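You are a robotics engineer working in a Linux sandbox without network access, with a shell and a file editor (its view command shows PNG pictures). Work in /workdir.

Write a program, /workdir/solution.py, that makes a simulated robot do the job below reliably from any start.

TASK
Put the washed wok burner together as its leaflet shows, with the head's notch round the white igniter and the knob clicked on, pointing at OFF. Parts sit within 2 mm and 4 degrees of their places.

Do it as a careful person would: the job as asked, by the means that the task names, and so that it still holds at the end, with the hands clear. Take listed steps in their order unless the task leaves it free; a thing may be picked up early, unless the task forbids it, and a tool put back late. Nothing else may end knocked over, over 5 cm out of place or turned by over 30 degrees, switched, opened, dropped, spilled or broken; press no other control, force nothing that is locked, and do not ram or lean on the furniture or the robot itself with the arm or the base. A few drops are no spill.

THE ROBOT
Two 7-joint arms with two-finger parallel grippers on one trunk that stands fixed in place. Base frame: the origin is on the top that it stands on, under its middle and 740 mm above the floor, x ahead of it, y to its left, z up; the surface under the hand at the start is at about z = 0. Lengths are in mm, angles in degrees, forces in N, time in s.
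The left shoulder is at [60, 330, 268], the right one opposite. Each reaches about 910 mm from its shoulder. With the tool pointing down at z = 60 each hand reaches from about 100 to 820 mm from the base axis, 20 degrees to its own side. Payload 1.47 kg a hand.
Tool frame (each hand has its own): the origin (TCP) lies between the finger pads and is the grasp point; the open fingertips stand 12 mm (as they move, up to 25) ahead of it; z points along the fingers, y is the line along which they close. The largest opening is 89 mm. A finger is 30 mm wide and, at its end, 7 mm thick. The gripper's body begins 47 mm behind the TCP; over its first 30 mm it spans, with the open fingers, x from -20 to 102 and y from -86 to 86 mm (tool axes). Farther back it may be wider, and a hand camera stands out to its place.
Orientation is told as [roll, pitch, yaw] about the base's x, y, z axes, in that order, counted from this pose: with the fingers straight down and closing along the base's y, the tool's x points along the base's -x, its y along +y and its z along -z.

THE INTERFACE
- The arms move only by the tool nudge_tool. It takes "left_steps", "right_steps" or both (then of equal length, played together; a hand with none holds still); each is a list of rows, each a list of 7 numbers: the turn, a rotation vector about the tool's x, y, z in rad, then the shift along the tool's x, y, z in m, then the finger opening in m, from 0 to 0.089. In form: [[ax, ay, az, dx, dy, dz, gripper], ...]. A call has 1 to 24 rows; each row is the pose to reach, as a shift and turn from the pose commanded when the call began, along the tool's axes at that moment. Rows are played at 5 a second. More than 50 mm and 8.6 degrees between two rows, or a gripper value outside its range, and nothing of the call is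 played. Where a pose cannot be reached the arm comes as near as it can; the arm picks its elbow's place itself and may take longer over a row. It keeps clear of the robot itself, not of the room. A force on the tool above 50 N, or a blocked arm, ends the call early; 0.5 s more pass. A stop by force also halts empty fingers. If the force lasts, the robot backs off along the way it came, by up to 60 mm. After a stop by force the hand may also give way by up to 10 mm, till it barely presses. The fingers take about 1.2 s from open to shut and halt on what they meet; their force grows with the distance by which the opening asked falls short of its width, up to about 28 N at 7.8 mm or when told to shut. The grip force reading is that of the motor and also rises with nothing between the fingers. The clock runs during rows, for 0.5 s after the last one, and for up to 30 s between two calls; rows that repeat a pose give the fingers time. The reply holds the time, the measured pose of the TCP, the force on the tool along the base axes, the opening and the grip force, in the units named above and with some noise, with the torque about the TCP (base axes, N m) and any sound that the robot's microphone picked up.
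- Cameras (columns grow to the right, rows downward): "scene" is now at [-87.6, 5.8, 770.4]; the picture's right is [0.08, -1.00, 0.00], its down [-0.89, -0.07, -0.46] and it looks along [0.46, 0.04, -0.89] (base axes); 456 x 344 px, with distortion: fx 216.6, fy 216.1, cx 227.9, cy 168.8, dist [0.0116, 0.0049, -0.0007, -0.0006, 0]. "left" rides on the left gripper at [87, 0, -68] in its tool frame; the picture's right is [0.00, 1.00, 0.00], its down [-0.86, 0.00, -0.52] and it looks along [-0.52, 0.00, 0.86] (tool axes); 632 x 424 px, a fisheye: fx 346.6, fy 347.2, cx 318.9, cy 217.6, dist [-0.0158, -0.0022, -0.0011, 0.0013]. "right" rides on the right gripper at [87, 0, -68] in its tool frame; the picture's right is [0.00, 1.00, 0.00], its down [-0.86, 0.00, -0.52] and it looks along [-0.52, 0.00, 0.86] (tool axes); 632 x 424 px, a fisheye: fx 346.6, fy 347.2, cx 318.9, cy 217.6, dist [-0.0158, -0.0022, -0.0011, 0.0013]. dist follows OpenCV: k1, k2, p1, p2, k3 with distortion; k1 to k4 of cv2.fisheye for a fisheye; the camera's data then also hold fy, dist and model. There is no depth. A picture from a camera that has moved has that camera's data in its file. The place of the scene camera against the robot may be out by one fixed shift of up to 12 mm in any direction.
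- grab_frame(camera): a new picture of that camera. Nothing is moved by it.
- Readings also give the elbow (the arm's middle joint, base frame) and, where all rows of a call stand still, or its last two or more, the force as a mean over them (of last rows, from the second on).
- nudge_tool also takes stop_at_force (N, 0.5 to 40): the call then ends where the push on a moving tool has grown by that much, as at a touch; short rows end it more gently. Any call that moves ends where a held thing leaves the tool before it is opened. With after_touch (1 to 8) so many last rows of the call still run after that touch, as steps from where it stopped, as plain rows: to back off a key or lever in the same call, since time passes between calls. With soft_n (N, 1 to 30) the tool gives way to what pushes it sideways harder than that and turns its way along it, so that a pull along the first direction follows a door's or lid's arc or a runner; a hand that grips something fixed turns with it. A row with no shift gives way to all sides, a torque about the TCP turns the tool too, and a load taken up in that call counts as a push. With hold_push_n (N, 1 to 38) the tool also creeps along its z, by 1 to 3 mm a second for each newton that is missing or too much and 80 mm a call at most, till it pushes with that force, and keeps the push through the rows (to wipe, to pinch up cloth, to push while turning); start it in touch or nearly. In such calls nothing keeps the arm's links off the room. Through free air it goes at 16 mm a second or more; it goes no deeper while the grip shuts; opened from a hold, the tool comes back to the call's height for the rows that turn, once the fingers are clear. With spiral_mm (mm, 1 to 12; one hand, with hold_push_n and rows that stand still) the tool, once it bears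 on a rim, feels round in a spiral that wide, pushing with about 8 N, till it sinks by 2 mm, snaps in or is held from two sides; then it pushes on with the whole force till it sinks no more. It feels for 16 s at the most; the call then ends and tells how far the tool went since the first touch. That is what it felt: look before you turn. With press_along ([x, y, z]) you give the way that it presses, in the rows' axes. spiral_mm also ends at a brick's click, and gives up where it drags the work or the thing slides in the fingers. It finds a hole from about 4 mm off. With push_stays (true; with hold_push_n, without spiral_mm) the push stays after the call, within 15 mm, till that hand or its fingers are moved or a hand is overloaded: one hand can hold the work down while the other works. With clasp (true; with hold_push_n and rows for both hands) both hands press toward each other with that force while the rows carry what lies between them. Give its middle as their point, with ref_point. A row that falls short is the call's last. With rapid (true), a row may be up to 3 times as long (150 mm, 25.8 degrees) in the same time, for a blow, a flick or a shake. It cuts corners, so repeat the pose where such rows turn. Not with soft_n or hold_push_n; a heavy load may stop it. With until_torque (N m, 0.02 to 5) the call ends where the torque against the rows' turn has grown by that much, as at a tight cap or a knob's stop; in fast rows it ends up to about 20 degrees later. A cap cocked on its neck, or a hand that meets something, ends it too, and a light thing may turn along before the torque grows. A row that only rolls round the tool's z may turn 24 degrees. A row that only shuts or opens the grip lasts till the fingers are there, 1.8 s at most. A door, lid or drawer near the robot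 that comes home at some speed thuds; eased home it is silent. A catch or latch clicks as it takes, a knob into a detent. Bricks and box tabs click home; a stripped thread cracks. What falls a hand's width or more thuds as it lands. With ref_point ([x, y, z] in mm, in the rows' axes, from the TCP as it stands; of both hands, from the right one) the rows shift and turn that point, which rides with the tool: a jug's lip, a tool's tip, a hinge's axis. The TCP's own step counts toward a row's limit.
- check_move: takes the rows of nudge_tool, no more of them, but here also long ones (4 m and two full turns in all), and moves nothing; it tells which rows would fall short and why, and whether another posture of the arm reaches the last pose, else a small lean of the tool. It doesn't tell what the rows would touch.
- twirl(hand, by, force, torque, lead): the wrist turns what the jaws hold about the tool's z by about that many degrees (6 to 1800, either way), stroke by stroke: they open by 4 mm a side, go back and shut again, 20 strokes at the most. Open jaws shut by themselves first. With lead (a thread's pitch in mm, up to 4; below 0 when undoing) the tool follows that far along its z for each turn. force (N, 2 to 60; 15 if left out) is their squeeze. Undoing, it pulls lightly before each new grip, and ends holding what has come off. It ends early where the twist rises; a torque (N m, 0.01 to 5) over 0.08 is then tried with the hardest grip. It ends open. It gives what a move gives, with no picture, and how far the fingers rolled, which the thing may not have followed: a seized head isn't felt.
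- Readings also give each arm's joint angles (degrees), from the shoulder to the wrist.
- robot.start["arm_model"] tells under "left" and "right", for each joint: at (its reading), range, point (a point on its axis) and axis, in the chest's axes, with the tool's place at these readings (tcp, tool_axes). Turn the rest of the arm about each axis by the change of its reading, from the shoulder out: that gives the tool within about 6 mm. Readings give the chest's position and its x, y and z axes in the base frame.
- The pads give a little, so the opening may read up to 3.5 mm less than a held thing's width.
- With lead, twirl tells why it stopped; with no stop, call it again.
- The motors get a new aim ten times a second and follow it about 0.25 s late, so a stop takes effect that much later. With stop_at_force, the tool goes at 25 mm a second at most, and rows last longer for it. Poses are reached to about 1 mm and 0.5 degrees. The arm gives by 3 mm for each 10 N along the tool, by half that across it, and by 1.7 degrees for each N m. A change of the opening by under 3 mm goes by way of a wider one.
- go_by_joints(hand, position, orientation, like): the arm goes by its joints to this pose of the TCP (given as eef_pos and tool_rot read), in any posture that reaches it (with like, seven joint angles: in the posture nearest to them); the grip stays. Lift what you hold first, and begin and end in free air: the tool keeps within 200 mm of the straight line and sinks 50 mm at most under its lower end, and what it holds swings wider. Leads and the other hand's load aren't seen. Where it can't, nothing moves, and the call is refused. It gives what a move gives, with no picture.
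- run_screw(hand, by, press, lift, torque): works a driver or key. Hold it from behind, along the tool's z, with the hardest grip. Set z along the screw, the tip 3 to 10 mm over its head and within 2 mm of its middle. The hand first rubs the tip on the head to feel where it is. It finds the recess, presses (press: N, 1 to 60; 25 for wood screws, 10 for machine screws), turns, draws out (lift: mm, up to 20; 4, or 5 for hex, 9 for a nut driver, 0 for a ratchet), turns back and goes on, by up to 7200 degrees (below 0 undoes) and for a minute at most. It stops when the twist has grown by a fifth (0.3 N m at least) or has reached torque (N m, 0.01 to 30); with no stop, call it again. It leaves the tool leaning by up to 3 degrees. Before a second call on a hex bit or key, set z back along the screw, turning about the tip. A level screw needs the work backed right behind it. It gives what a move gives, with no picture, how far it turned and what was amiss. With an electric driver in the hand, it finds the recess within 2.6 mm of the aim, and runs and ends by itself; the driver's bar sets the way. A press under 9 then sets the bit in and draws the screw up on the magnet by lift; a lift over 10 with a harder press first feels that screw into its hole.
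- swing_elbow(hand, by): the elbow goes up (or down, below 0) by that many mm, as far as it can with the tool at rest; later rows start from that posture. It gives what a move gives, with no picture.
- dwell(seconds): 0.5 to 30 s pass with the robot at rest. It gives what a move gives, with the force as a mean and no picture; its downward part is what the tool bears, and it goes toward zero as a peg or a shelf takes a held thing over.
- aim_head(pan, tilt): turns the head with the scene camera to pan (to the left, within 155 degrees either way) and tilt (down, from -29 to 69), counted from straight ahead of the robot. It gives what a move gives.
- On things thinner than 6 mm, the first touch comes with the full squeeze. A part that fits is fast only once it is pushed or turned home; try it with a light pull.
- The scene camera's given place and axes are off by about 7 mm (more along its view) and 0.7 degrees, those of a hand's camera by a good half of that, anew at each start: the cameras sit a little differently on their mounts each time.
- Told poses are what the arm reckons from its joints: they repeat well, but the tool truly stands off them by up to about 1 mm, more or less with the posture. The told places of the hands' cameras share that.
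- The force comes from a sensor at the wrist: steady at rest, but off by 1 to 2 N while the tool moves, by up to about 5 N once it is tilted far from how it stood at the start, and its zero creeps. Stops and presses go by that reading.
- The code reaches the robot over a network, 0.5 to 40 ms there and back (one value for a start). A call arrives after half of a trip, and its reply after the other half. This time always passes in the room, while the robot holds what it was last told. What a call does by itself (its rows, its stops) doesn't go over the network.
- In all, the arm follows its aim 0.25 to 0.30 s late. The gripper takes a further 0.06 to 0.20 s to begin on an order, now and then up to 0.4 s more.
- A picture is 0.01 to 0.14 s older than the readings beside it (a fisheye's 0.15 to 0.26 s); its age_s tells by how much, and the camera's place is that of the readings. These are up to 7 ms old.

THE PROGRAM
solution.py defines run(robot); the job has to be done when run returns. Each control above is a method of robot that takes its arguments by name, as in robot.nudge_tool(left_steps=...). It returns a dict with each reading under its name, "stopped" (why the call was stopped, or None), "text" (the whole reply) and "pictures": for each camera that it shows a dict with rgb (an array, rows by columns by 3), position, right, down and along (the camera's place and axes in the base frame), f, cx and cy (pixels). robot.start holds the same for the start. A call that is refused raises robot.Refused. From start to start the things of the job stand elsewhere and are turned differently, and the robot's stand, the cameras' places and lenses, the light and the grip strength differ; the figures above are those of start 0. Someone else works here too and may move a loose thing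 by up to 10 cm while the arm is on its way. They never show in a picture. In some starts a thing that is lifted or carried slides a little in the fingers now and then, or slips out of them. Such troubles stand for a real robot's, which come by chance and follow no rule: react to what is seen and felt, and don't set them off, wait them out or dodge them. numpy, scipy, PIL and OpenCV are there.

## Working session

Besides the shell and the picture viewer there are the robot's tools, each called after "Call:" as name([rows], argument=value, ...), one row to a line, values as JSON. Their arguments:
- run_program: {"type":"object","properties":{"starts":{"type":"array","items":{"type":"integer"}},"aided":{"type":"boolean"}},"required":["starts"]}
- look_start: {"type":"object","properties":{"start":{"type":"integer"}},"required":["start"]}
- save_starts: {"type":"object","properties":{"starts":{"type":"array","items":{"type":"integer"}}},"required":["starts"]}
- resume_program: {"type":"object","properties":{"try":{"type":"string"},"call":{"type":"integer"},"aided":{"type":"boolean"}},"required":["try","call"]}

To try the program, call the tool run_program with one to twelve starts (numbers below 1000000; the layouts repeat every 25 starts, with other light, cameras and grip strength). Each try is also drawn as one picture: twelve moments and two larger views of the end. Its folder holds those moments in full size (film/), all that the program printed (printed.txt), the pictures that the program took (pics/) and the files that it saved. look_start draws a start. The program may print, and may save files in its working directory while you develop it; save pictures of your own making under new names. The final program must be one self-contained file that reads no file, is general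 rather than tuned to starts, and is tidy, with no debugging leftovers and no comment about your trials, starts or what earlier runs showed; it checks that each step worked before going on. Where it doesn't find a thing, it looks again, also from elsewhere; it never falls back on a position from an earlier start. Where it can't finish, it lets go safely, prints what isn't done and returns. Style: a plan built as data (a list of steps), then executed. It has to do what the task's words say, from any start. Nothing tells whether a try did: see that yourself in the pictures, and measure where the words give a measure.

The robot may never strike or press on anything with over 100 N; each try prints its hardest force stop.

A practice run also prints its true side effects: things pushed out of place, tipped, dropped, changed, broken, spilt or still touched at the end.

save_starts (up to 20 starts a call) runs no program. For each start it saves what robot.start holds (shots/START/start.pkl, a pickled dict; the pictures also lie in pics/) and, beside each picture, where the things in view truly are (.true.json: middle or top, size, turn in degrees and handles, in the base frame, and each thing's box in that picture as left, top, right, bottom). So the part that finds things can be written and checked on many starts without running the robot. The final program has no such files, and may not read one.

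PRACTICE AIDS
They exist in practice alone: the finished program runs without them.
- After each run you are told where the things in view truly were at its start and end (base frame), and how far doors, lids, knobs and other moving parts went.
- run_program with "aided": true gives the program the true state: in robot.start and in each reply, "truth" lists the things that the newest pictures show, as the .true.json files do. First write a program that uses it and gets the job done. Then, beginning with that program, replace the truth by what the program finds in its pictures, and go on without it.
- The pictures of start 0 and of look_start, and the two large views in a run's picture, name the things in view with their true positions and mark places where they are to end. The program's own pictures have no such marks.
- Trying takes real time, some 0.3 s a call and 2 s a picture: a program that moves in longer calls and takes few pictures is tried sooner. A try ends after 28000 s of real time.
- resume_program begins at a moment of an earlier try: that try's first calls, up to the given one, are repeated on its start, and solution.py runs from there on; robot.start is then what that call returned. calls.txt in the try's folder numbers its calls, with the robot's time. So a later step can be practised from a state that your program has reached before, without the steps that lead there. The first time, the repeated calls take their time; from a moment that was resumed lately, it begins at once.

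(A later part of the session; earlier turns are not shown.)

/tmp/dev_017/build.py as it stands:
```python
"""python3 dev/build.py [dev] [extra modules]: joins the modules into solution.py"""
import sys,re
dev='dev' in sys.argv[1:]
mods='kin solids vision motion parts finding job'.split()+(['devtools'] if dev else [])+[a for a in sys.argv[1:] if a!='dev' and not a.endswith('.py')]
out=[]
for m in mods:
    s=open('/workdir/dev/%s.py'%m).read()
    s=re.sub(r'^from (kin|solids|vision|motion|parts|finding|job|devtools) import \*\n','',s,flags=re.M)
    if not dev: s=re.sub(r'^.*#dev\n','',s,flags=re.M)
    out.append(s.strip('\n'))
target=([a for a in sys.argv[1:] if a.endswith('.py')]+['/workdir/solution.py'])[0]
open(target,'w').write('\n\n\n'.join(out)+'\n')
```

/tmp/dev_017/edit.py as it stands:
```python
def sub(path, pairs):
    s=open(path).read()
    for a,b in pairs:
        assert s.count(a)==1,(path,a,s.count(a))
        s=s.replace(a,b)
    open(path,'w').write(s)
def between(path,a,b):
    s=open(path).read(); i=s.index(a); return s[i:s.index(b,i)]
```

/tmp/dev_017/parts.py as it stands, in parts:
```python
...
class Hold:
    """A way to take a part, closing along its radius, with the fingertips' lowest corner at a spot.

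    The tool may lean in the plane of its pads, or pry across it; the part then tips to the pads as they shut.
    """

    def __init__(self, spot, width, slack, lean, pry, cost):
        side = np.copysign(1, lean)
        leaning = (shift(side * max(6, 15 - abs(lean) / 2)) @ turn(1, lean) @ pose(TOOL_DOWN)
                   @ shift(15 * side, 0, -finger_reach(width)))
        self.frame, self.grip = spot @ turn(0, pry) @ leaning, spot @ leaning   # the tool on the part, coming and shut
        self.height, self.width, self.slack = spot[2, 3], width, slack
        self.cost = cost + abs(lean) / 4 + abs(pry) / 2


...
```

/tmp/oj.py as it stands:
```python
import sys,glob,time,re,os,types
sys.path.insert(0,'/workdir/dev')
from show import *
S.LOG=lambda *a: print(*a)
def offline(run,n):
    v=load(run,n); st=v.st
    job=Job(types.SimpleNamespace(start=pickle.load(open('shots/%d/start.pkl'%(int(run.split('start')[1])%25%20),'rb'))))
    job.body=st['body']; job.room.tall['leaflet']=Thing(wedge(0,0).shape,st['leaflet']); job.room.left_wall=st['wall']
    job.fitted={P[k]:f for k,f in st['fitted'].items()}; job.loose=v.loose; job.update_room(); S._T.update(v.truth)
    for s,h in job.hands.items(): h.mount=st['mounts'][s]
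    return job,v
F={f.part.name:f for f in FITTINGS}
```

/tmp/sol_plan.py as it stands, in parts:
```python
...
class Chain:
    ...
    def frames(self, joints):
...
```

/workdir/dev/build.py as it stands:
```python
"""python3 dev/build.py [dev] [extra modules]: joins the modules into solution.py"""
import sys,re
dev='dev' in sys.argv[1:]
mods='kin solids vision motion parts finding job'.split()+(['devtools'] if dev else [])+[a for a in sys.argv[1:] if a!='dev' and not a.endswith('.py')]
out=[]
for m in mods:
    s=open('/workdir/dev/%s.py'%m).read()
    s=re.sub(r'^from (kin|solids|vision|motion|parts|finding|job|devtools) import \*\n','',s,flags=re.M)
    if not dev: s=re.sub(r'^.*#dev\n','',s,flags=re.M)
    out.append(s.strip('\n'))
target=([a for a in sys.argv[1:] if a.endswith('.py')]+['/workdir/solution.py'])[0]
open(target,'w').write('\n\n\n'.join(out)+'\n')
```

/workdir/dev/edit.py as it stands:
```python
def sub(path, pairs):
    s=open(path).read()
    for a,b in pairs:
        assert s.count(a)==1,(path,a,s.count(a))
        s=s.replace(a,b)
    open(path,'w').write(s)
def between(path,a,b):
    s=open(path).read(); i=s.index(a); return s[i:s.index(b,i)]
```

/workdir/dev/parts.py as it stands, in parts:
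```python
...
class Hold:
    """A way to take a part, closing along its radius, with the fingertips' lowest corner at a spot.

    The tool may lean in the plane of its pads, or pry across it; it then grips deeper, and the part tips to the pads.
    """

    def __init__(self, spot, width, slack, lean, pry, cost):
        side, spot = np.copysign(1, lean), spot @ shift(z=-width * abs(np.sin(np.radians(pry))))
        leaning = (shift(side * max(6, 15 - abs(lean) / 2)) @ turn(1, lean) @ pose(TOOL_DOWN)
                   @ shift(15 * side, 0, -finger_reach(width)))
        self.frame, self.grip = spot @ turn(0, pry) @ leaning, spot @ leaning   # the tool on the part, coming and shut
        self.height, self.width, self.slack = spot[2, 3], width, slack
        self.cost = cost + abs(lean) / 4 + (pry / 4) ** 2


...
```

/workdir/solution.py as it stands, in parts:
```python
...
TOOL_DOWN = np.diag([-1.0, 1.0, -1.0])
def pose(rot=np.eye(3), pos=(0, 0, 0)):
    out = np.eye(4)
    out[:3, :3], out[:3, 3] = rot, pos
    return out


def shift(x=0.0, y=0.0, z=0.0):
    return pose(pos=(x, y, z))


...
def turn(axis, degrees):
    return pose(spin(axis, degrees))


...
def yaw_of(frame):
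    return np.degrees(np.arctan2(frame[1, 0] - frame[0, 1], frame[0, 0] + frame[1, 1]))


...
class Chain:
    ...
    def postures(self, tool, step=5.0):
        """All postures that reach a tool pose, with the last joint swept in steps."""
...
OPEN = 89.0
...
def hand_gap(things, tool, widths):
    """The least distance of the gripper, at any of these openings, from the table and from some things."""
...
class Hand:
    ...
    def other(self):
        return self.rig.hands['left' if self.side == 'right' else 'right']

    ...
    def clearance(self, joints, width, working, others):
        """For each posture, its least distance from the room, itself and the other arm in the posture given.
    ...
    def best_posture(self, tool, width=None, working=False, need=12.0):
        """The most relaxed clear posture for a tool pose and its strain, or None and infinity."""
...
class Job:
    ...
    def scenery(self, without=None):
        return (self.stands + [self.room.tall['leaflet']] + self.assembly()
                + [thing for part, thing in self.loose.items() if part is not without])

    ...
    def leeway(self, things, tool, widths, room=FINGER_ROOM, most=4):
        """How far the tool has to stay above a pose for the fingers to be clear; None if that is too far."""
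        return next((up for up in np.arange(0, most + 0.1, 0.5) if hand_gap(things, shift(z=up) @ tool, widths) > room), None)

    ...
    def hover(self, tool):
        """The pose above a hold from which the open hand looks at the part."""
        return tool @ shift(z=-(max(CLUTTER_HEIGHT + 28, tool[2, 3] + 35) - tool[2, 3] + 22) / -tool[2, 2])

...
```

```bash
cd /workdir && python3 - <<'E'
import sys
sys.path.insert(0,'dev')
from edit import sub
sub('dev/parts.py',[("""    The tool may lean in the plane of its pads, or pry across it; it then grips deeper, and the part tips to the pads.
""","""    The tool may lean in the plane of its pads, or pry across it; the part then tips to the pads as they shut.
"""),("""        side, spot = np.copysign(1, lean), spot @ shift(z=-width * abs(np.sin(np.radians(pry))))
""","""        side = np.copysign(1, lean)
""")])
E
python3 dev/build.py dev /tmp/chk.py; diff /tmp/chk.py runs/020_start26/solution.py && echo same
cat > /tmp/e1.py <<'E'
exec(open('/tmp/oj.py').read())
S.LOG=lambda *a: None
for run,n in (('020_start51',34),('020_start42',36)):
    job,v=offline(run,n)
    f=F['black ring cover']; part=f.part; frame=job.loose[part].frame
    print(run, frame[:3,3], frame[:3,2], {p.name:t.frame[:3,3].round() for p,t in job.loose.items()})
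    things=job.scenery(part)
    for side,hand in job.hands.items():
      for ang in range(0,360,15):
        for flip in (0,180):
          hold=Hold(turn(2,ang)@shift(0,43.2,4.3)@turn(2,flip),15.8,7,0,0,0)
          tool=frame@hold.frame; widths=(15.8,22.8)
          q,s=hand.best_posture(tool,22.8,True)
          found=hand.chain.postures(tool,4.0)
          cl=hand.clearance(found,22.8,True,hand.other.rest).max() if len(found) else np.nan
          s2=hand.best_posture(job.hover(tool),OPEN)[1]
          f2=hand.chain.postures(job.hover(tool),4.0)
          cl2=hand.clearance(f2,OPEN,False,hand.other.rest).max() if len(f2) else np.nan
          up=job.leeway(things,tool,widths)
          room=min(hand_gap(things, tool @ shift(z=-back), widths[1:]) for back in (12, 30, 60))
          if cl>-15: print(side,ang,flip,'yaw %.0f'%yaw_of(tool@pose(TOOL_DOWN)),tool[:3,3].round(),'strain %.1f clear %.0f | hover %.1f clear %.0f | up %s room %.0f'%(s,cl,s2,cl2,up,room))
E
python3 /tmp/e1.py
```

```text
same
020_start51 [176.12 367.91   6.91] [-0.12 -0.01  0.99] {'brass flame crown': array([471., 365.,   0.]), 'black burner cap': array([299., 324.,   0.]), 'wok ring': array([ 453., -392.,    9.]), 'black ring cover': array([176., 368.,   7.]), 'square grate': array([503., 519.,   4.]), 'gas knob': array([ 263., -220.,   13.])}
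left 0 0 yaw 0 [173. 411.  37.] strain inf clear -3 | hover inf clear -6 | up 0.0 room 6
left 0 180 yaw -180 [173. 411.  37.] strain inf clear 10 | hover inf clear 3 | up 0.0 room 17
left 15 180 yaw -165 [161. 409.  35.] strain inf clear 1 | hover inf clear -2 | up 0.0 room 13
left 30 180 yaw -150 [151. 405.  34.] strain inf clear -9 | hover inf clear -9 | up 0.0 room 8
left 195 0 yaw -165 [184. 326.  37.] strain inf clear -9 | hover inf clear -9 | up 0.0 room 9
left 210 0 yaw -150 [194. 330.  38.] strain inf clear 2 | hover inf clear -1 | up 0.0 room 13
left 225 0 yaw -135 [203. 337.  39.] strain inf clear 11 | hover inf clear 4 | up 0.0 room 18
left 225 180 yaw 45 [203. 337.  39.] strain inf clear 7 | hover inf clear 0 | up 0.0 room 13
left 240 0 yaw -120 [210. 346.  40.] strain inf clear 16 | hover inf clear 7 | up 0.0 room 21
left 240 180 yaw 60 [210. 346.  40.] strain inf clear 16 | hover inf clear 7 | up 0.0 room 21
left 255 0 yaw -105 [214. 356.  41.] strain inf clear 19 | hover inf clear 6 | up 0.0 room 24
left 255 180 yaw 75 [214. 356.  41.] strain inf clear 19 | hover inf clear 6 | up 0.0 room 24
left 270 0 yaw -90 [215. 368.  41.] strain inf clear 21 | hover inf clear 2 | up 0.0 room 26
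left 270 180 yaw 90 [215. 368.  41.] strain inf clear 21 | hover inf clear 2 | up 0.0 room 26
left 285 0 yaw -75 [214. 379.  41.] strain inf clear 22 | hover inf clear -0 | up 0.0 room 26
left 285 180 yaw 105 [214. 379.  41.] strain inf clear 22 | hover inf clear -0 | up 0.0 room 26
left 300 0 yaw -60 [210. 389.  41.] strain inf clear 22 | hover inf clear 0 | up 0.0 room 25
left 300 180 yaw 120 [210. 389.  41.] strain inf clear 22 | hover inf clear 0 | up 0.0 room 25
left 315 0 yaw -45 [203. 398.  40.] strain inf clear 21 | hover inf clear 3 | up 0.0 room 24
left 315 180 yaw 135 [203. 398.  40.] strain inf clear 21 | hover inf clear 3 | up 0.0 room 24
left 330 0 yaw -30 [194. 405.  39.] strain inf clear 18 | hover inf clear 7 | up 0.0 room 23
left 330 180 yaw 150 [194. 405.  39.] strain inf clear 18 | hover inf clear 7 | up 0.0 room 23
left 345 0 yaw -15 [184. 409.  38.] strain inf clear 15 | hover inf clear 7 | up 0.0 room 21
left 345 180 yaw 165 [184. 409.  38.] strain inf clear 15 | hover inf clear 7 | up 0.0 room 21
right 195 0 yaw -165 [184. 326.  37.] strain inf clear -9 | hover inf clear -8 | up 0.0 room 9
right 210 0 yaw -150 [194. 330.  38.] strain inf clear -7 | hover inf clear -1 | up 0.0 room 13
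right 225 0 yaw -135 [203. 337.  39.] strain inf clear -4 | hover inf clear 4 | up 0.0 room 18
right 225 180 yaw 45 [203. 337.  39.] strain inf clear -4 | hover inf clear 0 | up 0.0 room 13
right 240 0 yaw -120 [210. 346.  40.] strain inf clear -2 | hover inf clear 7 | up 0.0 room 21
right 240 180 yaw 60 [210. 346.  40.] strain inf clear -2 | hover inf clear 7 | up 0.0 room 21
right 255 0 yaw -105 [214. 356.  41.] strain inf clear -8 | hover inf clear 6 | up 0.0 room 24
right 255 180 yaw 75 [214. 356.  41.] strain inf clear -8 | hover inf clear 6 | up 0.0 room 24
right 270 0 yaw -90 [215. 368.  41.] strain inf clear -10 | hover inf clear 2 | up 0.0 room 26
right 270 180 yaw 90 [215. 368.  41.] strain inf clear -10 | hover inf clear 2 | up 0.0 room 26
020_start42 [181.32 320.15   6.88] [-0.12 -0.01  0.99] {'black burner cap': array([400., 213.,   0.]), 'brass flame crown': array([202., 183.,   2.]), 'black ring cover': array([181., 320.,   7.]), 'wok ring': array([ 489., -412.,    7.]), 'square grate': array([526., 456.,   4.]), 'gas knob': array([ 283., -360.,    7.])}
left 0 180 yaw 180 [178. 363.  36.] strain inf clear -9 | hover inf clear -8 | up 0.0 room 9
left 165 0 yaw 165 [167. 278.  34.] strain inf clear -9 | hover inf clear -9 | up 0.0 room 8
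left 180 0 yaw 180 [178. 277.  36.] strain inf clear 2 | hover inf clear -3 | up 0.0 room 13
left 195 0 yaw -165 [189. 278.  37.] strain inf clear 11 | hover inf clear 3 | up 0.0 room 17
left 195 180 yaw 15 [189. 278.  37.] strain inf clear -2 | hover inf clear -5 | up 0.0 room 8
left 210 0 yaw -150 [199. 282.  38.] strain inf clear 15 | hover inf clear 7 | up 0.0 room 21
left 210 180 yaw 30 [199. 282.  38.] strain inf clear 15 | hover inf clear 7 | up 0.0 room 21
left 225 0 yaw -135 [208. 289.  39.] strain inf clear 19 | hover inf clear 7 | up 0.0 room 24
left 225 180 yaw 45 [208. 289.  39.] strain inf clear 19 | hover inf clear 7 | up 0.0 room 24
left 240 0 yaw -120 [215. 298.  40.] strain inf clear 21 | hover inf clear 3 | up 0.0 room 24
left 240 180 yaw 60 [215. 298.  40.] strain inf clear 21 | hover inf clear 3 | up 0.0 room 24
left 255 0 yaw -105 [219. 308.  41.] strain inf clear 22 | hover inf clear -0 | up 0.0 room 25
left 255 180 yaw 75 [219. 308.  41.] strain inf clear 22 | hover inf clear -0 | up 0.0 room 25
left 270 0 yaw -90 [221. 320.  41.] strain inf clear 22 | hover inf clear -0 | up 0.0 room 26
left 270 180 yaw 90 [221. 320.  41.] strain inf clear 22 | hover inf clear -0 | up 0.0 room 26
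left 285 0 yaw -75 [219. 331.  41.] strain inf clear 21 | hover inf clear 2 | up 0.0 room 26
left 285 180 yaw 105 [219. 331.  41.] strain inf clear 21 | hover inf clear 2 | up 0.0 room 26
left 300 0 yaw -60 [215. 341.  41.] strain inf clear 19 | hover inf clear 6 | up 0.0 room 24
left 300 180 yaw 120 [215. 341.  41.] strain inf clear 19 | hover inf clear 6 | up 0.0 room 24
left 315 0 yaw -45 [208. 350.  40.] strain inf clear 16 | hover inf clear 7 | up 0.0 room 21
left 315 180 yaw 135 [208. 350.  40.] strain inf clear 16 | hover inf clear 7 | up 0.0 room 21
left 330 0 yaw -30 [200. 357.  39.] strain inf clear 5 | hover inf clear -1 | up 0.0 room 12
left 330 180 yaw 150 [200. 357.  39.] strain inf clear 11 | hover inf clear 4 | up 0.0 room 17
left 345 180 yaw 165 [189. 362.  38.] strain inf clear 2 | hover inf clear -1 | up 0.0 room 13
right 195 0 yaw -165 [189. 278.  37.] strain inf clear -6 | hover inf clear -5 | up 0.0 room 17
right 195 180 yaw 15 [189. 278.  37.] strain inf clear -6 | hover inf clear -5 | up 0.0 room 8
right 210 0 yaw -150 [199. 282.  38.] strain inf clear 4 | hover inf clear 5 | up 0.0 room 21
right 210 180 yaw 30 [199. 282.  38.] strain inf clear 4 | hover inf clear 5 | up 0.0 room 21
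right 225 0 yaw -135 [208. 289.  39.] strain 7.0 clear 13 | hover inf clear 7 | up 0.0 room 24
right 225 180 yaw 45 [208. 289.  39.] strain 7.5 clear 13 | hover inf clear 7 | up 0.0 room 24
right 240 0 yaw -120 [215. 298.  40.] strain 4.8 clear 20 | hover inf clear 3 | up 0.0 room 24
right 240 180 yaw 60 [215. 298.  40.] strain 5.5 clear 20 | hover inf clear 3 | up 0.0 room 24
right 255 0 yaw -105 [219. 308.  41.] strain 6.6 clear 22 | hover inf clear -0 | up 0.0 room 25
right 255 180 yaw 75 [219. 308.  41.] strain 6.1 clear 22 | hover inf clear -0 | up 0.0 room 25
right 270 0 yaw -90 [221. 320.  41.] strain 7.5 clear 21 | hover inf clear -0 | up 0.0 room 26
right 270 180 yaw 90 [221. 320.  41.] strain 8.4 clear 21 | hover inf clear -0 | up 0.0 room 26
right 285 0 yaw -75 [219. 331.  41.] strain inf clear 14 | hover inf clear 2 | up 0.0 room 26
right 285 180 yaw 105 [219. 331.  41.] strain inf clear -5 | hover inf clear 2 | up 0.0 room 26
right 300 0 yaw -60 [215. 341.  41.] strain inf clear 4 | hover inf clear 6 | up 0.0 room 24
right 300 180 yaw 120 [215. 341.  41.] strain inf clear 4 | hover inf clear 6 | up 0.0 room 24
right 315 0 yaw -45 [208. 350.  40.] strain inf clear -6 | hover inf clear 7 | up 0.0 room 21
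right 315 180 yaw 135 [208. 350.  40.] strain inf clear -6 | hover inf clear 7 | up 0.0 room 21
```

```bash
cd /workdir && python3 dev/show.py 020_start51 33 34 35 && sed -n 1,150p dev/kin.py
```

```text
import heapq
from contextlib import suppress
from itertools import cycle, product

import cv2
import numpy as np
from scipy import ndimage
from scipy.optimize import least_squares
from scipy.spatial.transform import Rotation

# ---------------------------------------------------------------- poses

UP = np.array([0.0, 0.0, 1.0])
TOOL_DOWN = np.diag([-1.0, 1.0, -1.0])


def pose(rot=np.eye(3), pos=(0, 0, 0)):
    out = np.eye(4)
    out[:3, :3], out[:3, 3] = rot, pos
    return out


def shift(x=0.0, y=0.0, z=0.0):
    return pose(pos=(x, y, z))


def spin(axis, degrees):
    """Rotation matrices about one axis (0, 1, 2 for x, y, z), for any array of angles."""
    angle = np.radians(degrees)
    i, j = (axis + 1) % 3, (axis + 2) % 3
    out = np.zeros(np.shape(angle) + (3, 3))
    out[..., axis, axis] = 1
    out[..., i, i] = out[..., j, j] = np.cos(angle)
    out[..., j, i], out[..., i, j] = np.sin(angle), -np.sin(angle)
    return out


def turn(axis, degrees):
    return pose(spin(axis, degrees))


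def inverse(frame):
    return np.linalg.inv(frame)


def apply(frame, points):
    return np.asarray(points, float) @ frame[:3, :3].T + frame[:3, 3]


def from_twist(twist):
    return pose(Rotation.from_rotvec(twist[3:]).as_matrix(), twist[:3])


def to_twist(frame):
    return np.r_[frame[:3, 3], Rotation.from_matrix(frame[:3, :3]).as_rotvec()]


def unit(vectors):
    return vectors / (np.linalg.norm(vectors, axis=-1, keepdims=True) + 1e-12)


def wrap(degrees, period=360.0):
    return (degrees + period / 2) % period - period / 2


def yaw_of(frame):
    return np.degrees(np.arctan2(frame[1, 0] - frame[0, 1], frame[0, 0] + frame[1, 1]))


def tilt_of(frame):
    return np.degrees(np.arccos(np.clip(abs(frame[2, 2]), 0, 1)))


def levelled(frame, height):
    return pose(spin(2, yaw_of(frame)), (*frame[:2, 3], height))


def distance(a, b):
    return np.linalg.norm(a[:3, 3] - b[:3, 3])


# ---------------------------------------------------------------- the arm's geometry

JOINT_AXES = (2, 1, 2, 1, 2, 1, 2)
LINKS = np.array([[0, 0, 0], [0, 0, 0], [52.5, 0, 293], [-77.5, 0, 342.5],
                  [0, 0, 0], [-76, 0, 97], [0, 0, 149.8]])
FLANGE_TO_TOOL = np.diag([-1.0, -1.0, 1.0])
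JOINT_SIGNS = {'left': np.array([-1, 1, -1, 1, -1, 1, -1]), 'right': np.ones(7)}
# Balls that enclose the links: link, x, y, z, radius.
LINK_BALLS = np.array(
    [[1, 0, y, z, 52] for y in (-40, 40) for z in (0, 70)] + [[2, 0, 0, z, 50] for z in (140, 210)]
    + [[3, x, y, z, 50] for y in (-45, 45) for x, z in ((0, 0), (-55, 30))]
    + [[3, -77.5, 0, z, 45] for z in (70, 120, 170, 220)]
    + [[4, 0, y, z, r] for y in (-42, 42) for z, r in ((0, 44), (-60, 30))]
    + [[5, -76, 0, z, 44] for z in (0, 45, 90)] + [[5, -35, 0, 0, 42]], float)


class Chain:
    """Forward and inverse kinematics of one arm."""

    def __init__(self, side, start):
        model = start['arm_model'][side]
        self.shoulder = np.add(model['point'][0], start['chest position'])
        self.low, self.high = np.array(model['range'], float).T
        self.signs = JOINT_SIGNS[side]

    def frames(self, joints):
        joints = np.atleast_2d(joints) * self.signs
        rot, pos, out = np.eye(3), np.tile(self.shoulder, (len(joints), 1)), []
        for i, axis in enumerate(JOINT_AXES):
            rot = rot @ spin(axis, joints[:, i])
            out.append((rot, pos))
            pos = pos + rot @ LINKS[i]
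        return out + [(rot @ FLANGE_TO_TOOL, pos)]

    def tool(self, joints):
        rot, pos = self.frames(joints)[-1]
        return pose(rot[0], pos[0])

    def balls(self, frames):
        return np.stack([frames[int(b[0])][0] @ b[1:4] + frames[int(b[0])][1] for b in LINK_BALLS], 1)

    def margin(self, joints):
        return np.minimum(joints - self.low, self.high - joints).min(-1)

    def postures(self, tool, step=5.0):
        """All postures that reach a tool pose, with the last joint swept in steps."""
        q7 = np.arange(self.low[6], self.high[6], step)
        r6 = tool[:3, :3] @ FLANGE_TO_TOOL @ spin(2, -q7)
        wrist = tool[:3, 3] - self.shoulder - r6 @ (LINKS[5] + LINKS[6])
        upper, fore = np.linalg.norm(LINKS[2:4], axis=1)
        bend = ((wrist ** 2).sum(1) - upper ** 2 - fore ** 2) / (2 * upper * fore)
        straight = np.degrees(np.arccos(unit(LINKS[2]) @ unit(LINKS[3])))
        q4 = straight + np.degrees(np.arccos(np.clip(bend, -1, 1)))
        v = spin(1, -q4) @ LINKS[2] + LINKS[3]
        u = np.einsum('nji,nj->ni', r6, wrist)
        sine = -u[:, 1] / v[:, 0]
        solvable = (abs(bend) < 0.985) & (abs(sine) < 1)
        first = np.degrees(np.arcsin(np.clip(sine, -1, 1)))
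        out = []
        for q5 in (first, 180 - first):
            q6 = np.degrees(np.arctan2(v[:, 0] * np.cos(np.radians(q5)), v[:, 2]) - np.arctan2(u[:, 0], u[:, 2]))
            r3 = r6 @ spin(1, -q6) @ spin(2, -q5) @ spin(1, -q4)
            for s in (1, -1):
                q1 = np.degrees(np.arctan2(s * r3[:, 1, 2], s * r3[:, 0, 2]))
                q2 = s * np.degrees(np.arccos(np.clip(r3[:, 2, 2], -1, 1)))
                q3 = np.degrees(np.arctan2(s * r3[:, 2, 1], -s * r3[:, 2, 0]))
                out.append(np.stack([q1, q2, q3, q4, wrap(q5), wrap(q6), q7], 1)[solvable] * self.signs)
        out = np.concatenate(out)
        return out[self.margin(out) > 2]
```

```bash
cd /workdir && cat > /tmp/e2.py <<'E'
exec(open('/tmp/oj.py').read())
S.LOG=lambda *a: None
for run,n in (('020_start51',34),('020_start42',36)):
    job,v=offline(run,n)
    f=F['black ring cover']; part=f.part; frame=job.loose[part].frame
    hand=job.hands['left']; print(hand.chain.low,hand.chain.high)
    for ang in range(225,346,30):
        for flip in (0,180):
          hold=Hold(turn(2,ang)@shift(0,43.2,4.3)@turn(2,flip),15.8,7,0,0,0)
          tool=frame@hold.frame
          found=hand.chain.postures(tool,4.0)
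          cl=hand.clearance(found,22.8,True,hand.other.rest)
          ok=found[cl>12]; c=cl[cl>12]
          if not len(ok): continue
          ex=(abs(ok[:,[0,2,4,6]])-(135,110,100,164)).max(1)
          i=ex.argmin()
          print(ang,flip,len(ok),ok[i].round(),c[i].round(),'elbow',hand.chain.frames(ok[i])[3][1][0].round())
          inl=(abs(found[:,[0,2,4,6]])<(135,110,100,164)).all(1)
          if inl.any(): j=np.where(inl,cl,-99).argmax(); print('      in limits best',found[j].round(),cl[j].round(), inl.sum())
E
python3 /tmp/e2.py
```

```text
[-175. -116. -175.   -3. -175.  -95. -175.] [175. 118. 175. 181. 175. 178. 175.]
255 0 17 [ 140.   16. -161.  169. -160.  -21. -145.] 13.0 elbow [ 44. 295. 563.]
255 180 17 [ 140.   16. -161.  169. -160.  -21.   35.] 13.0 elbow [ 44. 295. 563.]
285 0 21 [ 123.   16. -157.  168. -154.  -22. -133.] 13.0 elbow [ 59. 290. 563.]
285 180 21 [ 123.   16. -157.  168. -154.  -22.   47.] 13.0 elbow [ 59. 290. 563.]
315 0 16 [ 116.   15. -160.  169. -154.  -22. -113.] 13.0 elbow [ 63. 295. 564.]
315 180 16 [ 116.   15. -160.  169. -154.  -22.   67.] 13.0 elbow [ 63. 295. 564.]
345 0 7 [ -60.  -15.    9.  170. -159.  -21.  -85.] 13.0 elbow [ 54. 302. 564.]
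345 180 7 [ -60.  -15.    9.  170. -159.  -21.   95.] 13.0 elbow [ 54. 302. 564.]
[-175. -116. -175.   -3. -175.  -95. -175.] [175. 118. 175. 181. 175. 178. 175.]
225 0 13 [-131.   15.  163.  169.  157.  -22.  -81.] 13.0 elbow [ 53. 362. 564.]
225 180 13 [-131.   15.  163.  169.  157.  -22.   99.] 13.0 elbow [ 53. 362. 564.]
255 0 23 [-132.   16.  156.  168.  154.  -22.  -57.] 13.0 elbow [ 53. 369. 563.]
255 180 23 [-132.   16.  156.  168.  154.  -22.  123.] 13.0 elbow [ 53. 369. 563.]
285 0 22 [-144.   16.  157.  168.  157.  -22.  -41.] 13.0 elbow [ 43. 367. 563.]
285 180 22 [-144.   16.  157.  168.  157.  -22.  139.] 13.0 elbow [ 43. 367. 563.]
315 0 10 [ 149.   16. -167.  169. -165.  -21.  -77.] 12.0 elbow [ 37. 302. 563.]
315 180 10 [ 149.   16. -167.  169. -165.  -21.  103.] 12.0 elbow [ 37. 302. 563.]
```

View /tmp/m.png

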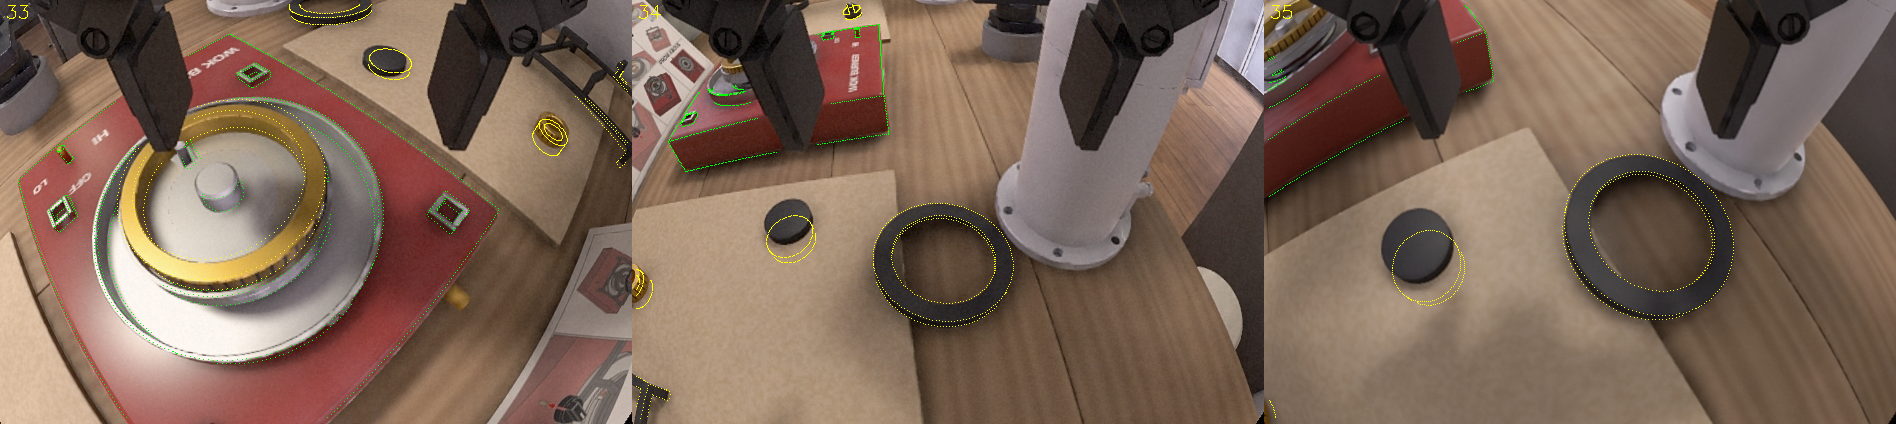

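```bash
cd /workdir && python3 dev/build.py dev /tmp/chk.py && diff /tmp/chk.py runs/020_start26/solution.py && echo "dev equals 020" ; python3 dev/build.py; for r in runs/01[5-7]_* runs/020_*; do awk -v r=$r '/^\[[0-9]+ p[0-9]+\] ==/{part=$4" "$5" "$6} /choose/{c=$0} / down /{d=c; n=1} n&&(/held/||/TROUBLE/){split(d,a," "); if (a[9]!="0.0") print r, part, "holdcost", a[9], "tilt", a[15], "->", substr($0,1,75); n=0}' $r/log.txt; done | grep -E "pan|ring" | cut -c1-170
```

```text
dev equals 020
runs/016_start26 black ring cover holdcost 7.5 tilt 9 -> [203 p41] TROUBLE the fingers missed the black ring cover
runs/016_start26 black ring cover holdcost 7.5 tilt 11 -> [224 p43] STOPPED nudge_tool stopped in row 2 (right hand): the held thing 
runs/016_start26 black ring cover holdcost 7.5 tilt 12 -> [246 p45] STOPPED nudge_tool stopped in row 5 (right hand): the held thing 
runs/016_start26 black ring cover holdcost 7.5 tilt 8 -> [267 p48]   held 0.86 change [  2.75   1.03 -10.45   7.06 -11.8    0.01] at
runs/016_start32 brass flame ring holdcost 7.5 tilt 9 -> [143 p32]   held 0.83 change [-0.62  0.8  -3.24  1.18 -3.26 -0.  ] at [201.
runs/016_start32 black ring cover holdcost 4.0 tilt 4 -> [201 p43]   held 0.85 change [ 0.8   0.29 -6.02 -4.17 -6.74  0.  ] at [178.
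runs/017_start26 black ring cover holdcost 7.5 tilt 9 -> [158 p35] STOPPED nudge_tool stopped in row 2 (right hand): the held thing 
runs/017_start26 black ring cover holdcost 7.5 tilt 11 -> [179 p37] TROUBLE the fingers missed it
runs/017_start26 black ring cover holdcost 7.5 tilt 12 -> [200 p39] STOPPED nudge_tool stopped in row 3 (right hand): the held thing 
runs/017_start26 black ring cover holdcost 7.5 tilt 10 -> [219 p41] STOPPED nudge_tool stopped in row 5 (left hand): the held thing l
runs/017_start26 black ring cover holdcost 4.0 tilt 4 -> [239 p43] STOPPED nudge_tool stopped in row 5 (right hand): the held thing 
runs/017_start26 black ring cover holdcost 7.5 tilt 8 -> [260 p46]   held 0.83 change [  2.88   1.49 -10.74   7.15 -12.28  -0.03] at
runs/017_start34 black ring cover holdcost 4.0 tilt 7 -> [209 p46]   held 0.83 change [ 1.15  0.49 -5.68  6.36 -3.91  0.  ] at [171.
runs/020_start26 black ring cover holdcost 4.0 tilt 4 -> [168 p37] STOPPED nudge_tool stopped in row 5 (right hand): the held thing 
runs/020_start26 black ring cover holdcost 4.0 tilt 6 -> [185 p39] STOPPED nudge_tool stopped in row 6 (right hand): the held thing 
runs/020_start39 brass flame ring holdcost 4.0 tilt 8 -> [129 p30]   held 0.74 change [ 0.98  0.26 -4.45 -0.   -6.55  0.  ] at [156.
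runs/020_start40 black ring cover holdcost 4.0 tilt 8 -> [162 p36]   held 0.79 change [-0.61  0.82 -5.89  6.3  -3.74  0.  ] at [154.
runs/020_start41 black ring cover holdcost 4.0 tilt 8 -> [200 p45]   held 0.83 change [ 0.95  2.1  -5.72  6.51 -3.98  0.  ] at [171.
runs/020_start42 black ring cover holdcost 4.0 tilt 6 -> [171 p37] STOPPED nudge_tool stopped in row 6 (right hand): the held thing 
runs/020_start42 black ring cover holdcost 4.0 tilt 8 -> [190 p40]   held 0.86 change [ 1.71 -1.72 -5.64 -6.78 -3.76  0.  ] at [207.
runs/020_start50 black ring cover holdcost 4.0 tilt 6 -> [163 p36]   held 0.78 change [ 2.16 -0.89 -5.56 -5.57 -5.06  0.  ] at [183.
runs/020_start51 black ring cover holdcost 4.0 tilt 4 -> [161 p35] STOPPED nudge_tool stopped in row 5 (right hand): the held thing 
runs/020_start51 black ring cover holdcost 4.0 tilt 5 -> [178 p38]   held 0.84 change [ 1.68 -0.65 -5.89 -3.88 -6.47 -0.  ] at [200.
runs/020_start57 brass flame ring holdcost 4.0 tilt 2 -> [136 p30]   held 0.8 change [ 0.12 -1.21 -4.06 -2.12 -3.93 -0.  ] at [203.2
```

```bash
cd /workdir && cat dev/solids.py dev/vision.py
```

```text
from kin import *
# ---------------------------------------------------------------- solids

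TABLE, STEEL, IRON, BRASS, RED, WHITE, PLASTIC, HIDDEN = range(8)


class Solid:
    """An upright prism (outline: convex corners, anticlockwise) or drum (outline: a radius), less cuts right through it."""

    def __init__(self, outline, low, high, stuff=HIDDEN, frame=np.eye(4), cuts=()):
        self.low, self.high, self.stuff, self.frame, self.cuts = low, high, stuff, frame, cuts
        self.back = inverse(frame)
        self.radius, self.corners = (outline, None) if np.isscalar(outline) else (None, np.array(outline, float))
        self.normals, self.offsets = np.array([UP, -UP]), np.array([high, -low], float)
        if self.corners is not None:
            sides = np.roll(self.corners, -1, 0) - self.corners
            normals = unit(np.c_[sides[:, 1], -sides[:, 0], np.zeros(len(sides))])
            self.normals = np.r_[self.normals, normals]
            self.offsets = np.r_[self.offsets, (normals[:, :2] * self.corners).sum(1)]

    def gap(self, points, first_face=0):
        """Distance of points from the solid, below zero inside."""
        p = apply(self.back, points)
        parts = p @ self.normals[first_face:].T - self.offsets[first_face:]
        if self.radius is not None:
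            parts = np.concatenate([parts, np.hypot(p[..., :1], p[..., 1:2]) - self.radius], -1)
        out = np.minimum(parts.max(-1), 0) + np.linalg.norm(np.maximum(parts, 0), axis=-1)
        for cut in self.cuts:
            out = np.maximum(out, -cut.gap(p, 2))
        return out

    def span(self, origin, rays):
        """Where rays enter and leave the uncut solid, and whether they enter by its top."""
        o, d = apply(self.back, origin), rays @ self.frame[:3, :3]
        slope = d @ self.normals.T + 1e-12
        t = (self.offsets - self.normals @ o) / slope
        entries = np.where(slope < 0, t, -np.inf)
        near, far = entries.max(1), np.where(slope > 0, t, np.inf).min(1)
        top = (self.normals @ self.frame[2, :3])[entries.argmax(1)] > 0.5
        if self.radius is not None:
            a, b = (d[:, :2] ** 2).sum(1) + 1e-12, d[:, :2] @ o[:2]
            square = b * b - a * (o[:2] @ o[:2] - self.radius ** 2)
            root = np.sqrt(np.maximum(square, 0))
            top &= near > (-b - root) / a
            near, far = np.maximum(near, (-b - root) / a), np.minimum(far, (-b + root) / a)
            far[square <= 0] = -np.inf
        return near, far, top

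    def cast(self, origin, rays):
        near, far, top = self.span(origin, rays)
        cuts = [cut.span(apply(self.back, origin), rays @ self.frame[:3, :3]) for cut in self.cuts]
        for enter, leave, _ in cuts + cuts[:-1]:
            inside = (near >= enter - 1e-6) & (near < leave)
            near, top = np.where(inside, leave, near), top & ~inside
        return np.where((near < far - 1e-3) & (near > 0), near, np.inf), top

    def edges(self, spacing):
        """Points along all edges, and the edges' directions there."""
        if self.radius is not None:
            count = max(16, int(2 * np.pi * self.radius / spacing))
            rot = spin(2, np.arange(count) * 360 / count)
            found = [(rot[:, :, 0] * self.radius + UP * z, rot[:, :, 1]) for z in (self.low, self.high)]
        else:
            rings = [np.c_[self.corners, np.full(len(self.corners), z)] for z in (self.low, self.high)]
            ends = [pair for ring in rings for pair in zip(ring, np.roll(ring, -1, 0))] + list(zip(*rings))
            found = [line(a, b, spacing) for a, b in ends]
        found += [cut.edges(spacing) for cut in self.cuts]
        points, directions = (np.concatenate(column) for column in zip(*found))
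        return apply(self.frame, points), directions @ self.frame[:3, :3].T

    def contours(self, origin, spacing):
        """The lines where a drum's side turns away from the eye."""
        o = apply(self.back, origin)
        if self.radius is None or np.hypot(*o[:2]) <= self.radius:
            return []
        half = np.degrees(np.arccos(self.radius / np.hypot(*o[:2])))
        feet = spin(2, [half, -half]) @ unit(o * (1, 1, 0)) * self.radius
        return [line(*apply(self.frame, [p + UP * self.low, p + UP * self.high]), spacing) for p in feet]


def line(a, b, spacing):
    count = max(1, int(np.linalg.norm(b - a) / spacing + 0.3))
    return a + np.outer((np.arange(count) + 0.5) / count, b - a), np.tile(unit(b - a), (count, 1))


def box(x0, x1, y0, y1, z0, z1, stuff=HIDDEN, frame=np.eye(4), cuts=()):
    return Solid([(x0, y0), (x1, y0), (x1, y1), (x0, y1)], z0, z1, stuff, frame, cuts)


def tube(inner, outer, low, high, stuff, cuts=()):
    return Solid(outer, low, high, stuff, cuts=[Solid(inner, low, high)] + [Solid(c, low, high) for c in cuts])


class Shape:
    """A rigid set of solids, with the edges that a camera can see on it."""

    def __init__(self, solids, spacing=2.0):
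        self.solids, self.spacing = solids, spacing
        self.size = max(np.linalg.norm(solid.edges(20.0)[0], axis=1).max() for solid in solids) + 12
        shown = [s.edges(spacing) for s in solids if s.stuff != HIDDEN]
        self.points = self.directions = np.zeros((0, 3))
        if shown:
            points, directions = (np.concatenate(column) for column in zip(*shown))
            self.real = self.creased(points, directions)
            self.points, self.directions = points[self.real], directions[self.real]

    def creased(self, points, directions):
        """Which edge points are no mere seam between two flush solids of one stuff."""
        u = unit(np.cross(directions, (0.1, 0.2, 1.0)))
        v = np.cross(directions, u)
        angles = np.radians(np.arange(7, 360, 22.5))[:, None, None]
        ring = points + 0.25 * (np.cos(angles) * u + np.sin(angles) * v)
        stuff = np.zeros(ring.shape[:2], int)
        for solid in self.solids:
            stuff[solid.gap(ring) < 0] = solid.stuff
        filled = (stuff > 0).sum(0)
        mixed = stuff.max(0) != np.where(stuff > 0, stuff, 99).min(0)
        return (filled > 0) & (filled < 16) & ((abs(filled - 8) > 1) | mixed)

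    def keep(self, chosen):
        self.points, self.directions = self.points[chosen], self.directions[chosen]

    def gap(self, points):
        return np.min([solid.gap(points) for solid in self.solids], 0)


class Thing:
    """A shape at a place."""

    def __init__(self, shape, frame):
        self.shape, self.frame = shape, frame

    def gap(self, points):
        return self.shape.gap(apply(inverse(self.frame), points))


def cast(things, origin, rays):
    """Depth, stuff and top-or-side of what each ray meets first."""
    depth, stuff, top = np.full(len(rays), np.inf), np.full(len(rays), TABLE), np.ones(len(rays), bool)
    for thing in things:
        o, d = apply(inverse(thing.frame), origin), rays @ thing.frame[:3, :3]
        close = np.flatnonzero(o @ o - np.minimum(d @ o, 0) ** 2 < thing.shape.size ** 2)
        for solid in thing.shape.solids if len(close) else ():
            t, upper = solid.cast(o, d[close])
            nearer = t < depth[close]
            depth[close[nearer]], stuff[close[nearer]], top[close[nearer]] = t[nearer], solid.stuff, upper[nearer]
    return depth, stuff, top
from solids import *
# ---------------------------------------------------------------- pictures

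# Typical colour of each stuff, on a side face and on a top face.
COLOURS = np.log(10 + np.array([
    [[140, 110, 78], [140, 110, 78]], [[100, 97, 100], [170, 170, 185]], [[24, 23, 25], [44, 43, 47]],
    [[105, 66, 10], [165, 115, 25]], [[100, 25, 26], [130, 36, 40]], [[165, 155, 150], [205, 200, 200]],
    [[24, 23, 25], [50, 50, 55]], [[25, 25, 25], [25, 25, 25]]], float))
# Log colours to brightness, blueness and greenness; brightness counts least, as the light changes it most.
TINTS = np.array([[0.12, 0.2, 0.08], [-0.5, -0.5, 1.0], [-1.0, 1.0, 0.0]]).T


def ramp(values, none, full):
    return np.clip((values - none) / (full - none), 0, 1).astype(np.float32)


class View:
    """One picture, with its camera's lens and place."""

    def __init__(self, picture, mount=np.eye(4)):
        u, _, v = np.linalg.svd(np.array([picture[k] for k in ('right', 'down', 'along')], float).T)
        self.told = pose(u @ v, picture['position'])
        self.frame = self.told @ mount
        self.focal = np.array([picture['f'], picture.get('fy', picture['f'])])
        self.centre = np.array([picture['cx'], picture['cy']])
        self.dist = np.array(picture.get('dist', np.zeros(5)), float)
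        self.fisheye = picture.get('model') == 'fisheye'
        self.rgb = cv2.GaussianBlur(np.asarray(picture['rgb'], np.float32), (0, 0), 0.6)
        self.hand = []
        self.tints = np.log(10 + self.rgb) @ TINTS.astype(np.float32)
        self.gradients = np.stack(np.gradient(cv2.GaussianBlur(self.tints, (0, 0), 1.2), axis=(1, 0)), 2)

    def project(self, points):
        x, y, z = np.moveaxis(apply(inverse(self.frame), points), -1, 0)
        k = self.dist
        if self.fisheye:
            r = np.hypot(x, y) + 1e-9
            angle = np.arctan2(r, z)
            scale = angle * np.polyval([k[3], k[2], k[1], k[0], 1], angle ** 2) / r
        else:
            z = np.maximum(z, 1e-3)
            scale = np.polyval([k[4], k[1], k[0], 1], (x * x + y * y) / z ** 2) / z
        return np.stack([x * scale, y * scale], -1) * self.focal + self.centre

    def shows(self, pixels, border=4):
        size = np.array(self.rgb.shape[1::-1])
        return ((pixels > border) & (pixels < size - 1 - border)).all(-1)

    def colours(self, pixels):
        pixels = pixels.astype(np.float32)
        return cv2.remap(self.rgb, pixels[..., 0], pixels[..., 1], cv2.INTER_CUBIC, borderMode=cv2.BORDER_REPLICATE)

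    def likeness(self, stuff):
        """How much each pixel looks like a stuff, from 0 to 1."""
        bright, blue, green = np.moveaxis(self.tints * (2.5, 1, 1), -1, 0)
        if stuff == RED:
            return ramp(green, -0.35, -0.6)
        if stuff == BRASS:
            return ramp(blue - green, -0.2, -0.5)
        if stuff == TABLE:
            return ramp(blue + 0.5 * green, -0.22, -0.34) * ramp(green, -0.55, -0.45)
        if stuff == IRON:
            return ramp(blue + 0.5 * green, -0.5, -0.15) * ramp(bright, 4.75, 4.25)
        if stuff == PLASTIC:
            return ramp(blue + 0.5 * green, -0.4, -0.1) * ramp(bright, 5.5, 4.6)
        return ramp(blue + 0.5 * green, -0.45, 0.08) * ramp(bright, 4.0, 4.4)

    def from_above(self, stuff, xs, ys, height, scenery):
        """Maps of a level plane: how much it looks like a stuff, and where it is in sight."""
        points = np.stack(np.broadcast_arrays(xs[:, None], ys, height), -1)
        pixels = self.project(points).astype(np.float32)
        sample = points[1::3, 1::3] - self.frame[:3, 3]
        depth = cast(scenery + self.hand, self.frame[:3, 3], unit(sample).reshape(-1, 3))[0].reshape(sample.shape[:2])
        free = np.float32(depth > np.linalg.norm(sample, axis=-1))
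        seen = cv2.resize(free, pixels.shape[1::-1], interpolation=cv2.INTER_NEAREST) * self.shows(pixels, 1)
        return cv2.remap(self.likeness(stuff), pixels, None, cv2.INTER_LINEAR) * seen, seen

    def slopes(self, points):
        """Change of the pixel for a shift of each point."""
        here = self.project(points)
        return np.stack([self.project(points + 0.01 * axis) - here for axis in np.eye(3)], -1) / 0.01


class Edges:
    """The edge points of a thing that show in a view, with the change of colour expected across each."""

    def __init__(self, view, thing, scenery):
        self.view, self.thing = view, thing
        shape, eye = thing.shape, view.frame[:3, 3]
        local_eye = apply(inverse(thing.frame), eye)
        lines = [c for s in shape.solids if s.stuff != HIDDEN for c in s.contours(local_eye, shape.spacing)]
        local, directions = (np.concatenate(c) for c in zip((shape.points, shape.directions), *lines))
        index = np.flatnonzero(view.shows(view.project(apply(thing.frame, local))))
        points, along = apply(thing.frame, local[index]), directions[index] @ thing.frame[:3, :3].T
        rays, reach = unit(points - eye), np.linalg.norm(points - eye, axis=1)
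        across = np.cross(rays, along)
        aside = unit(across) * 1.3 / view.focal[0]
        depth, stuff, top = (c.reshape(3, -1) for c in cast(
            scenery + view.hand, eye, np.concatenate([rays, rays - aside, rays + aside])))
        expected = COLOURS[stuff, top.astype(int)] @ TINTS
        change = expected[2] - expected[1]
        keep = ((depth[0] > reach - 0.6) & (depth[1:].min(0) < reach + 8) & (depth[1:].min(0) > reach - 8)
                & (stuff != HIDDEN).all(0) & (np.linalg.norm(across, axis=1) > 0.3) & change.any(1))
        self.index = index[keep]
        self.local, self.directions = local[self.index], directions[self.index]
        self.across = unit(across[keep]) @ thing.frame[:3, :3]
        self.change = unit(change[keep])
        self.outline = (stuff[1] != stuff[2])[keep]

    def lay(self):
        """Pixels of the points, with the edges' tangents and normals in the picture."""
        frame = self.thing.frame
        points = apply(frame, self.local)
        slopes = self.view.slopes(points)
        tangent = unit(np.einsum('nij,nj->ni', slopes, self.directions @ frame[:3, :3].T))
        normal = tangent[:, ::-1] * (1, -1)
        normal *= np.sign(np.einsum('ni,nij,nj->n', normal, slopes, self.across @ frame[:3, :3].T))[:, None]
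        return self.view.project(points), tangent, normal

    def support(self, shifts):
        """How well the picture bears the edges out after each of these shifts of the thing."""
        every = slice(None, None, 1 + len(self.local) // 250)
        points, normal = apply(self.thing.frame, self.local[every]), self.lay()[2][every]
        pixels = self.view.project(points + shifts[:, None])
        seen = self.view.shows(pixels, 1)
        column, row = np.moveaxis(np.rint(pixels).astype(int) * seen[..., None], -1, 0)
        change = np.einsum('hnac,nac->hn', self.view.gradients[row, column], normal[:, :, None] * self.change[every, None])
        weight = np.where(self.outline[every], 1, 0.4)
        return (seen * change / (abs(change) + 0.03)) @ weight / weight.sum()

    def match(self, reach):
        """Finds for each point the likeliest picture edge within reach pixels across it."""
        view = self.view
        pixels, tangent, normal = self.lay()
        steps = np.arange(-np.ceil(reach) - 2, np.ceil(reach) + 2.1, 0.5)
        track = pixels[:, None] + steps[:, None] * normal[:, None]
        profile = np.mean([view.colours(track + k * tangent[:, None]) for k in (-1.2, 0, 1.2)], 0)
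        rise = np.linalg.norm(profile[:, 4:-2] - profile[:, 2:-4], axis=2)
        tints = np.log(10 + np.maximum(profile, 0)) @ TINTS
        fitting = np.einsum('nsc,nc->ns', tints[:, 7:-1] - tints[:, 1:-7], self.change)
        before, peak, after = rise[:, :-2], rise[:, 1:-1], rise[:, 2:]
        strength = np.clip(fitting, 0, None) * ((peak >= before) & (peak > after) & (peak > 2.5))
        strength = strength / (strength + 0.15) * peak / (peak + 8)
        best = (strength * np.exp(-(steps[4:-4] / reach) ** 2)).argmax(1)
        pick = (np.arange(len(best)), best)
        nudge = (before[pick] - after[pick]) / np.minimum(before[pick] - 2 * peak[pick] + after[pick], -1e-6)
        self.normal = normal
        self.found = pixels + (steps[4:-4][best] + 0.25 * np.clip(nudge, -1, 1))[:, None] * normal
        self.strength = strength[pick] * view.shows(self.found, 2)
        self.brighter = np.sign((profile[:, 7:-1] - profile[:, 1:-7]).sum(2)[pick])

    def misses(self):
        pixels = self.view.project(apply(self.thing.frame, self.local))
        return ((self.found - pixels) * self.normal).sum(1)

    def rows(self, frame):
        """Change of each point's place across its edge for a twist about a frame's own axes."""
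        points = apply(self.thing.frame, self.local)
        push = np.einsum('ni,nij->nj', self.normal, self.view.slopes(points)) @ frame[:3, :3]
        return np.c_[push, np.cross(apply(inverse(frame), points), push)]

    def tally(self):
        """The weight of the points that the picture bears out, and of all points."""
        weight = np.where(self.outline, 1, 0.3)
        return np.array([weight @ ((self.strength > 0.08) * np.exp(-(self.misses() / 1.2) ** 2)), weight.sum()])


def doubt(mm, degrees):
    """How far a pose may be out: shifts along its three axes, then turns about them."""
    return np.r_[np.broadcast_to(mm, 3), np.radians(np.broadcast_to(degrees, 3))]


WIDE, COARSE, FINE = (18, 14, 11, 9, 7, 5, 4, 3, 2, 1.5, 1.5), (9, 7, 5, 4, 3, 2, 1.5, 1.5), (4, 3, 2, 1.5, 1.5)
SURE, SHAKE = doubt(1e-3, 1e-3), doubt(0.4, 0.1)


def fit(views, groups, scenery=(), reaches=FINE, mount=SURE):
    """Moves things till their edges lie on those of the pictures.

    Each group is a list of things that move as one, with its doubt. Several views may each be out by a slight shake,
    and all by one error of the mount. Gives that error, and for each thing the share of it borne out in each view.
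    """
    sigma = np.concatenate([d for _, d in groups] + [SHAKE if len(views) > 1 else SURE] * len(views) + [mount])
    state = np.zeros((len(sigma) // 6, 6))
    everything = [thing for things, _ in groups for thing in things]
    firsts = {thing: thing.frame for thing in everything}
    cameras = [view.frame for view in views]
    for count, reach in enumerate(reaches):
        if count % 3 == 0:
            found = [(g, v, Edges(view, thing, everything + list(scenery)))
                     for g, (things, _) in enumerate(groups) for thing in things for v, view in enumerate(views)]
            found = [entry for entry in found if len(entry[2].local)]
        normal, right = np.diag(sigma ** -2.0), -state.ravel() / sigma ** 2
        for g, v, edges in found:
            edges.match(reach)
            misses = edges.misses()
            weight = edges.strength * np.where(edges.outline, 1, 0.1 if reach > 3 else 0.5)
            weight = weight / (1 + (misses / (0.35 * reach)) ** 2) ** 2 / (0.5 * reach) ** 2
            rows = np.zeros((len(misses),) + state.shape)
            rows[:, g] = edges.rows(groups[g][0][0].frame)
            rows[:, len(groups) + v] = rows[:, -1] = -edges.rows(edges.view.frame)
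            rows = rows.reshape(len(misses), -1)
            normal, right = normal + rows.T @ (rows * weight[:, None]), right + rows.T @ (weight * misses)
        state += np.linalg.solve(normal, right).reshape(state.shape)
        for (things, _), twist in zip(groups, state):
            motion = firsts[things[0]] @ from_twist(twist) @ inverse(firsts[things[0]])
            for thing in things:
                thing.frame = motion @ firsts[thing]
        for view, camera, twist in zip(views, cameras, state[len(groups):]):
            view.frame = camera @ from_twist(state[-1] + twist)
    shares = {thing: np.zeros(len(views)) for thing in everything}
    for _, v, edges in found:
        borne, total = edges.tally()
        shares[edges.thing][v] = borne / (total + 10)
    for view, camera in zip(views, cameras):
        view.frame = camera
    return from_twist(state[-1]), shares
```

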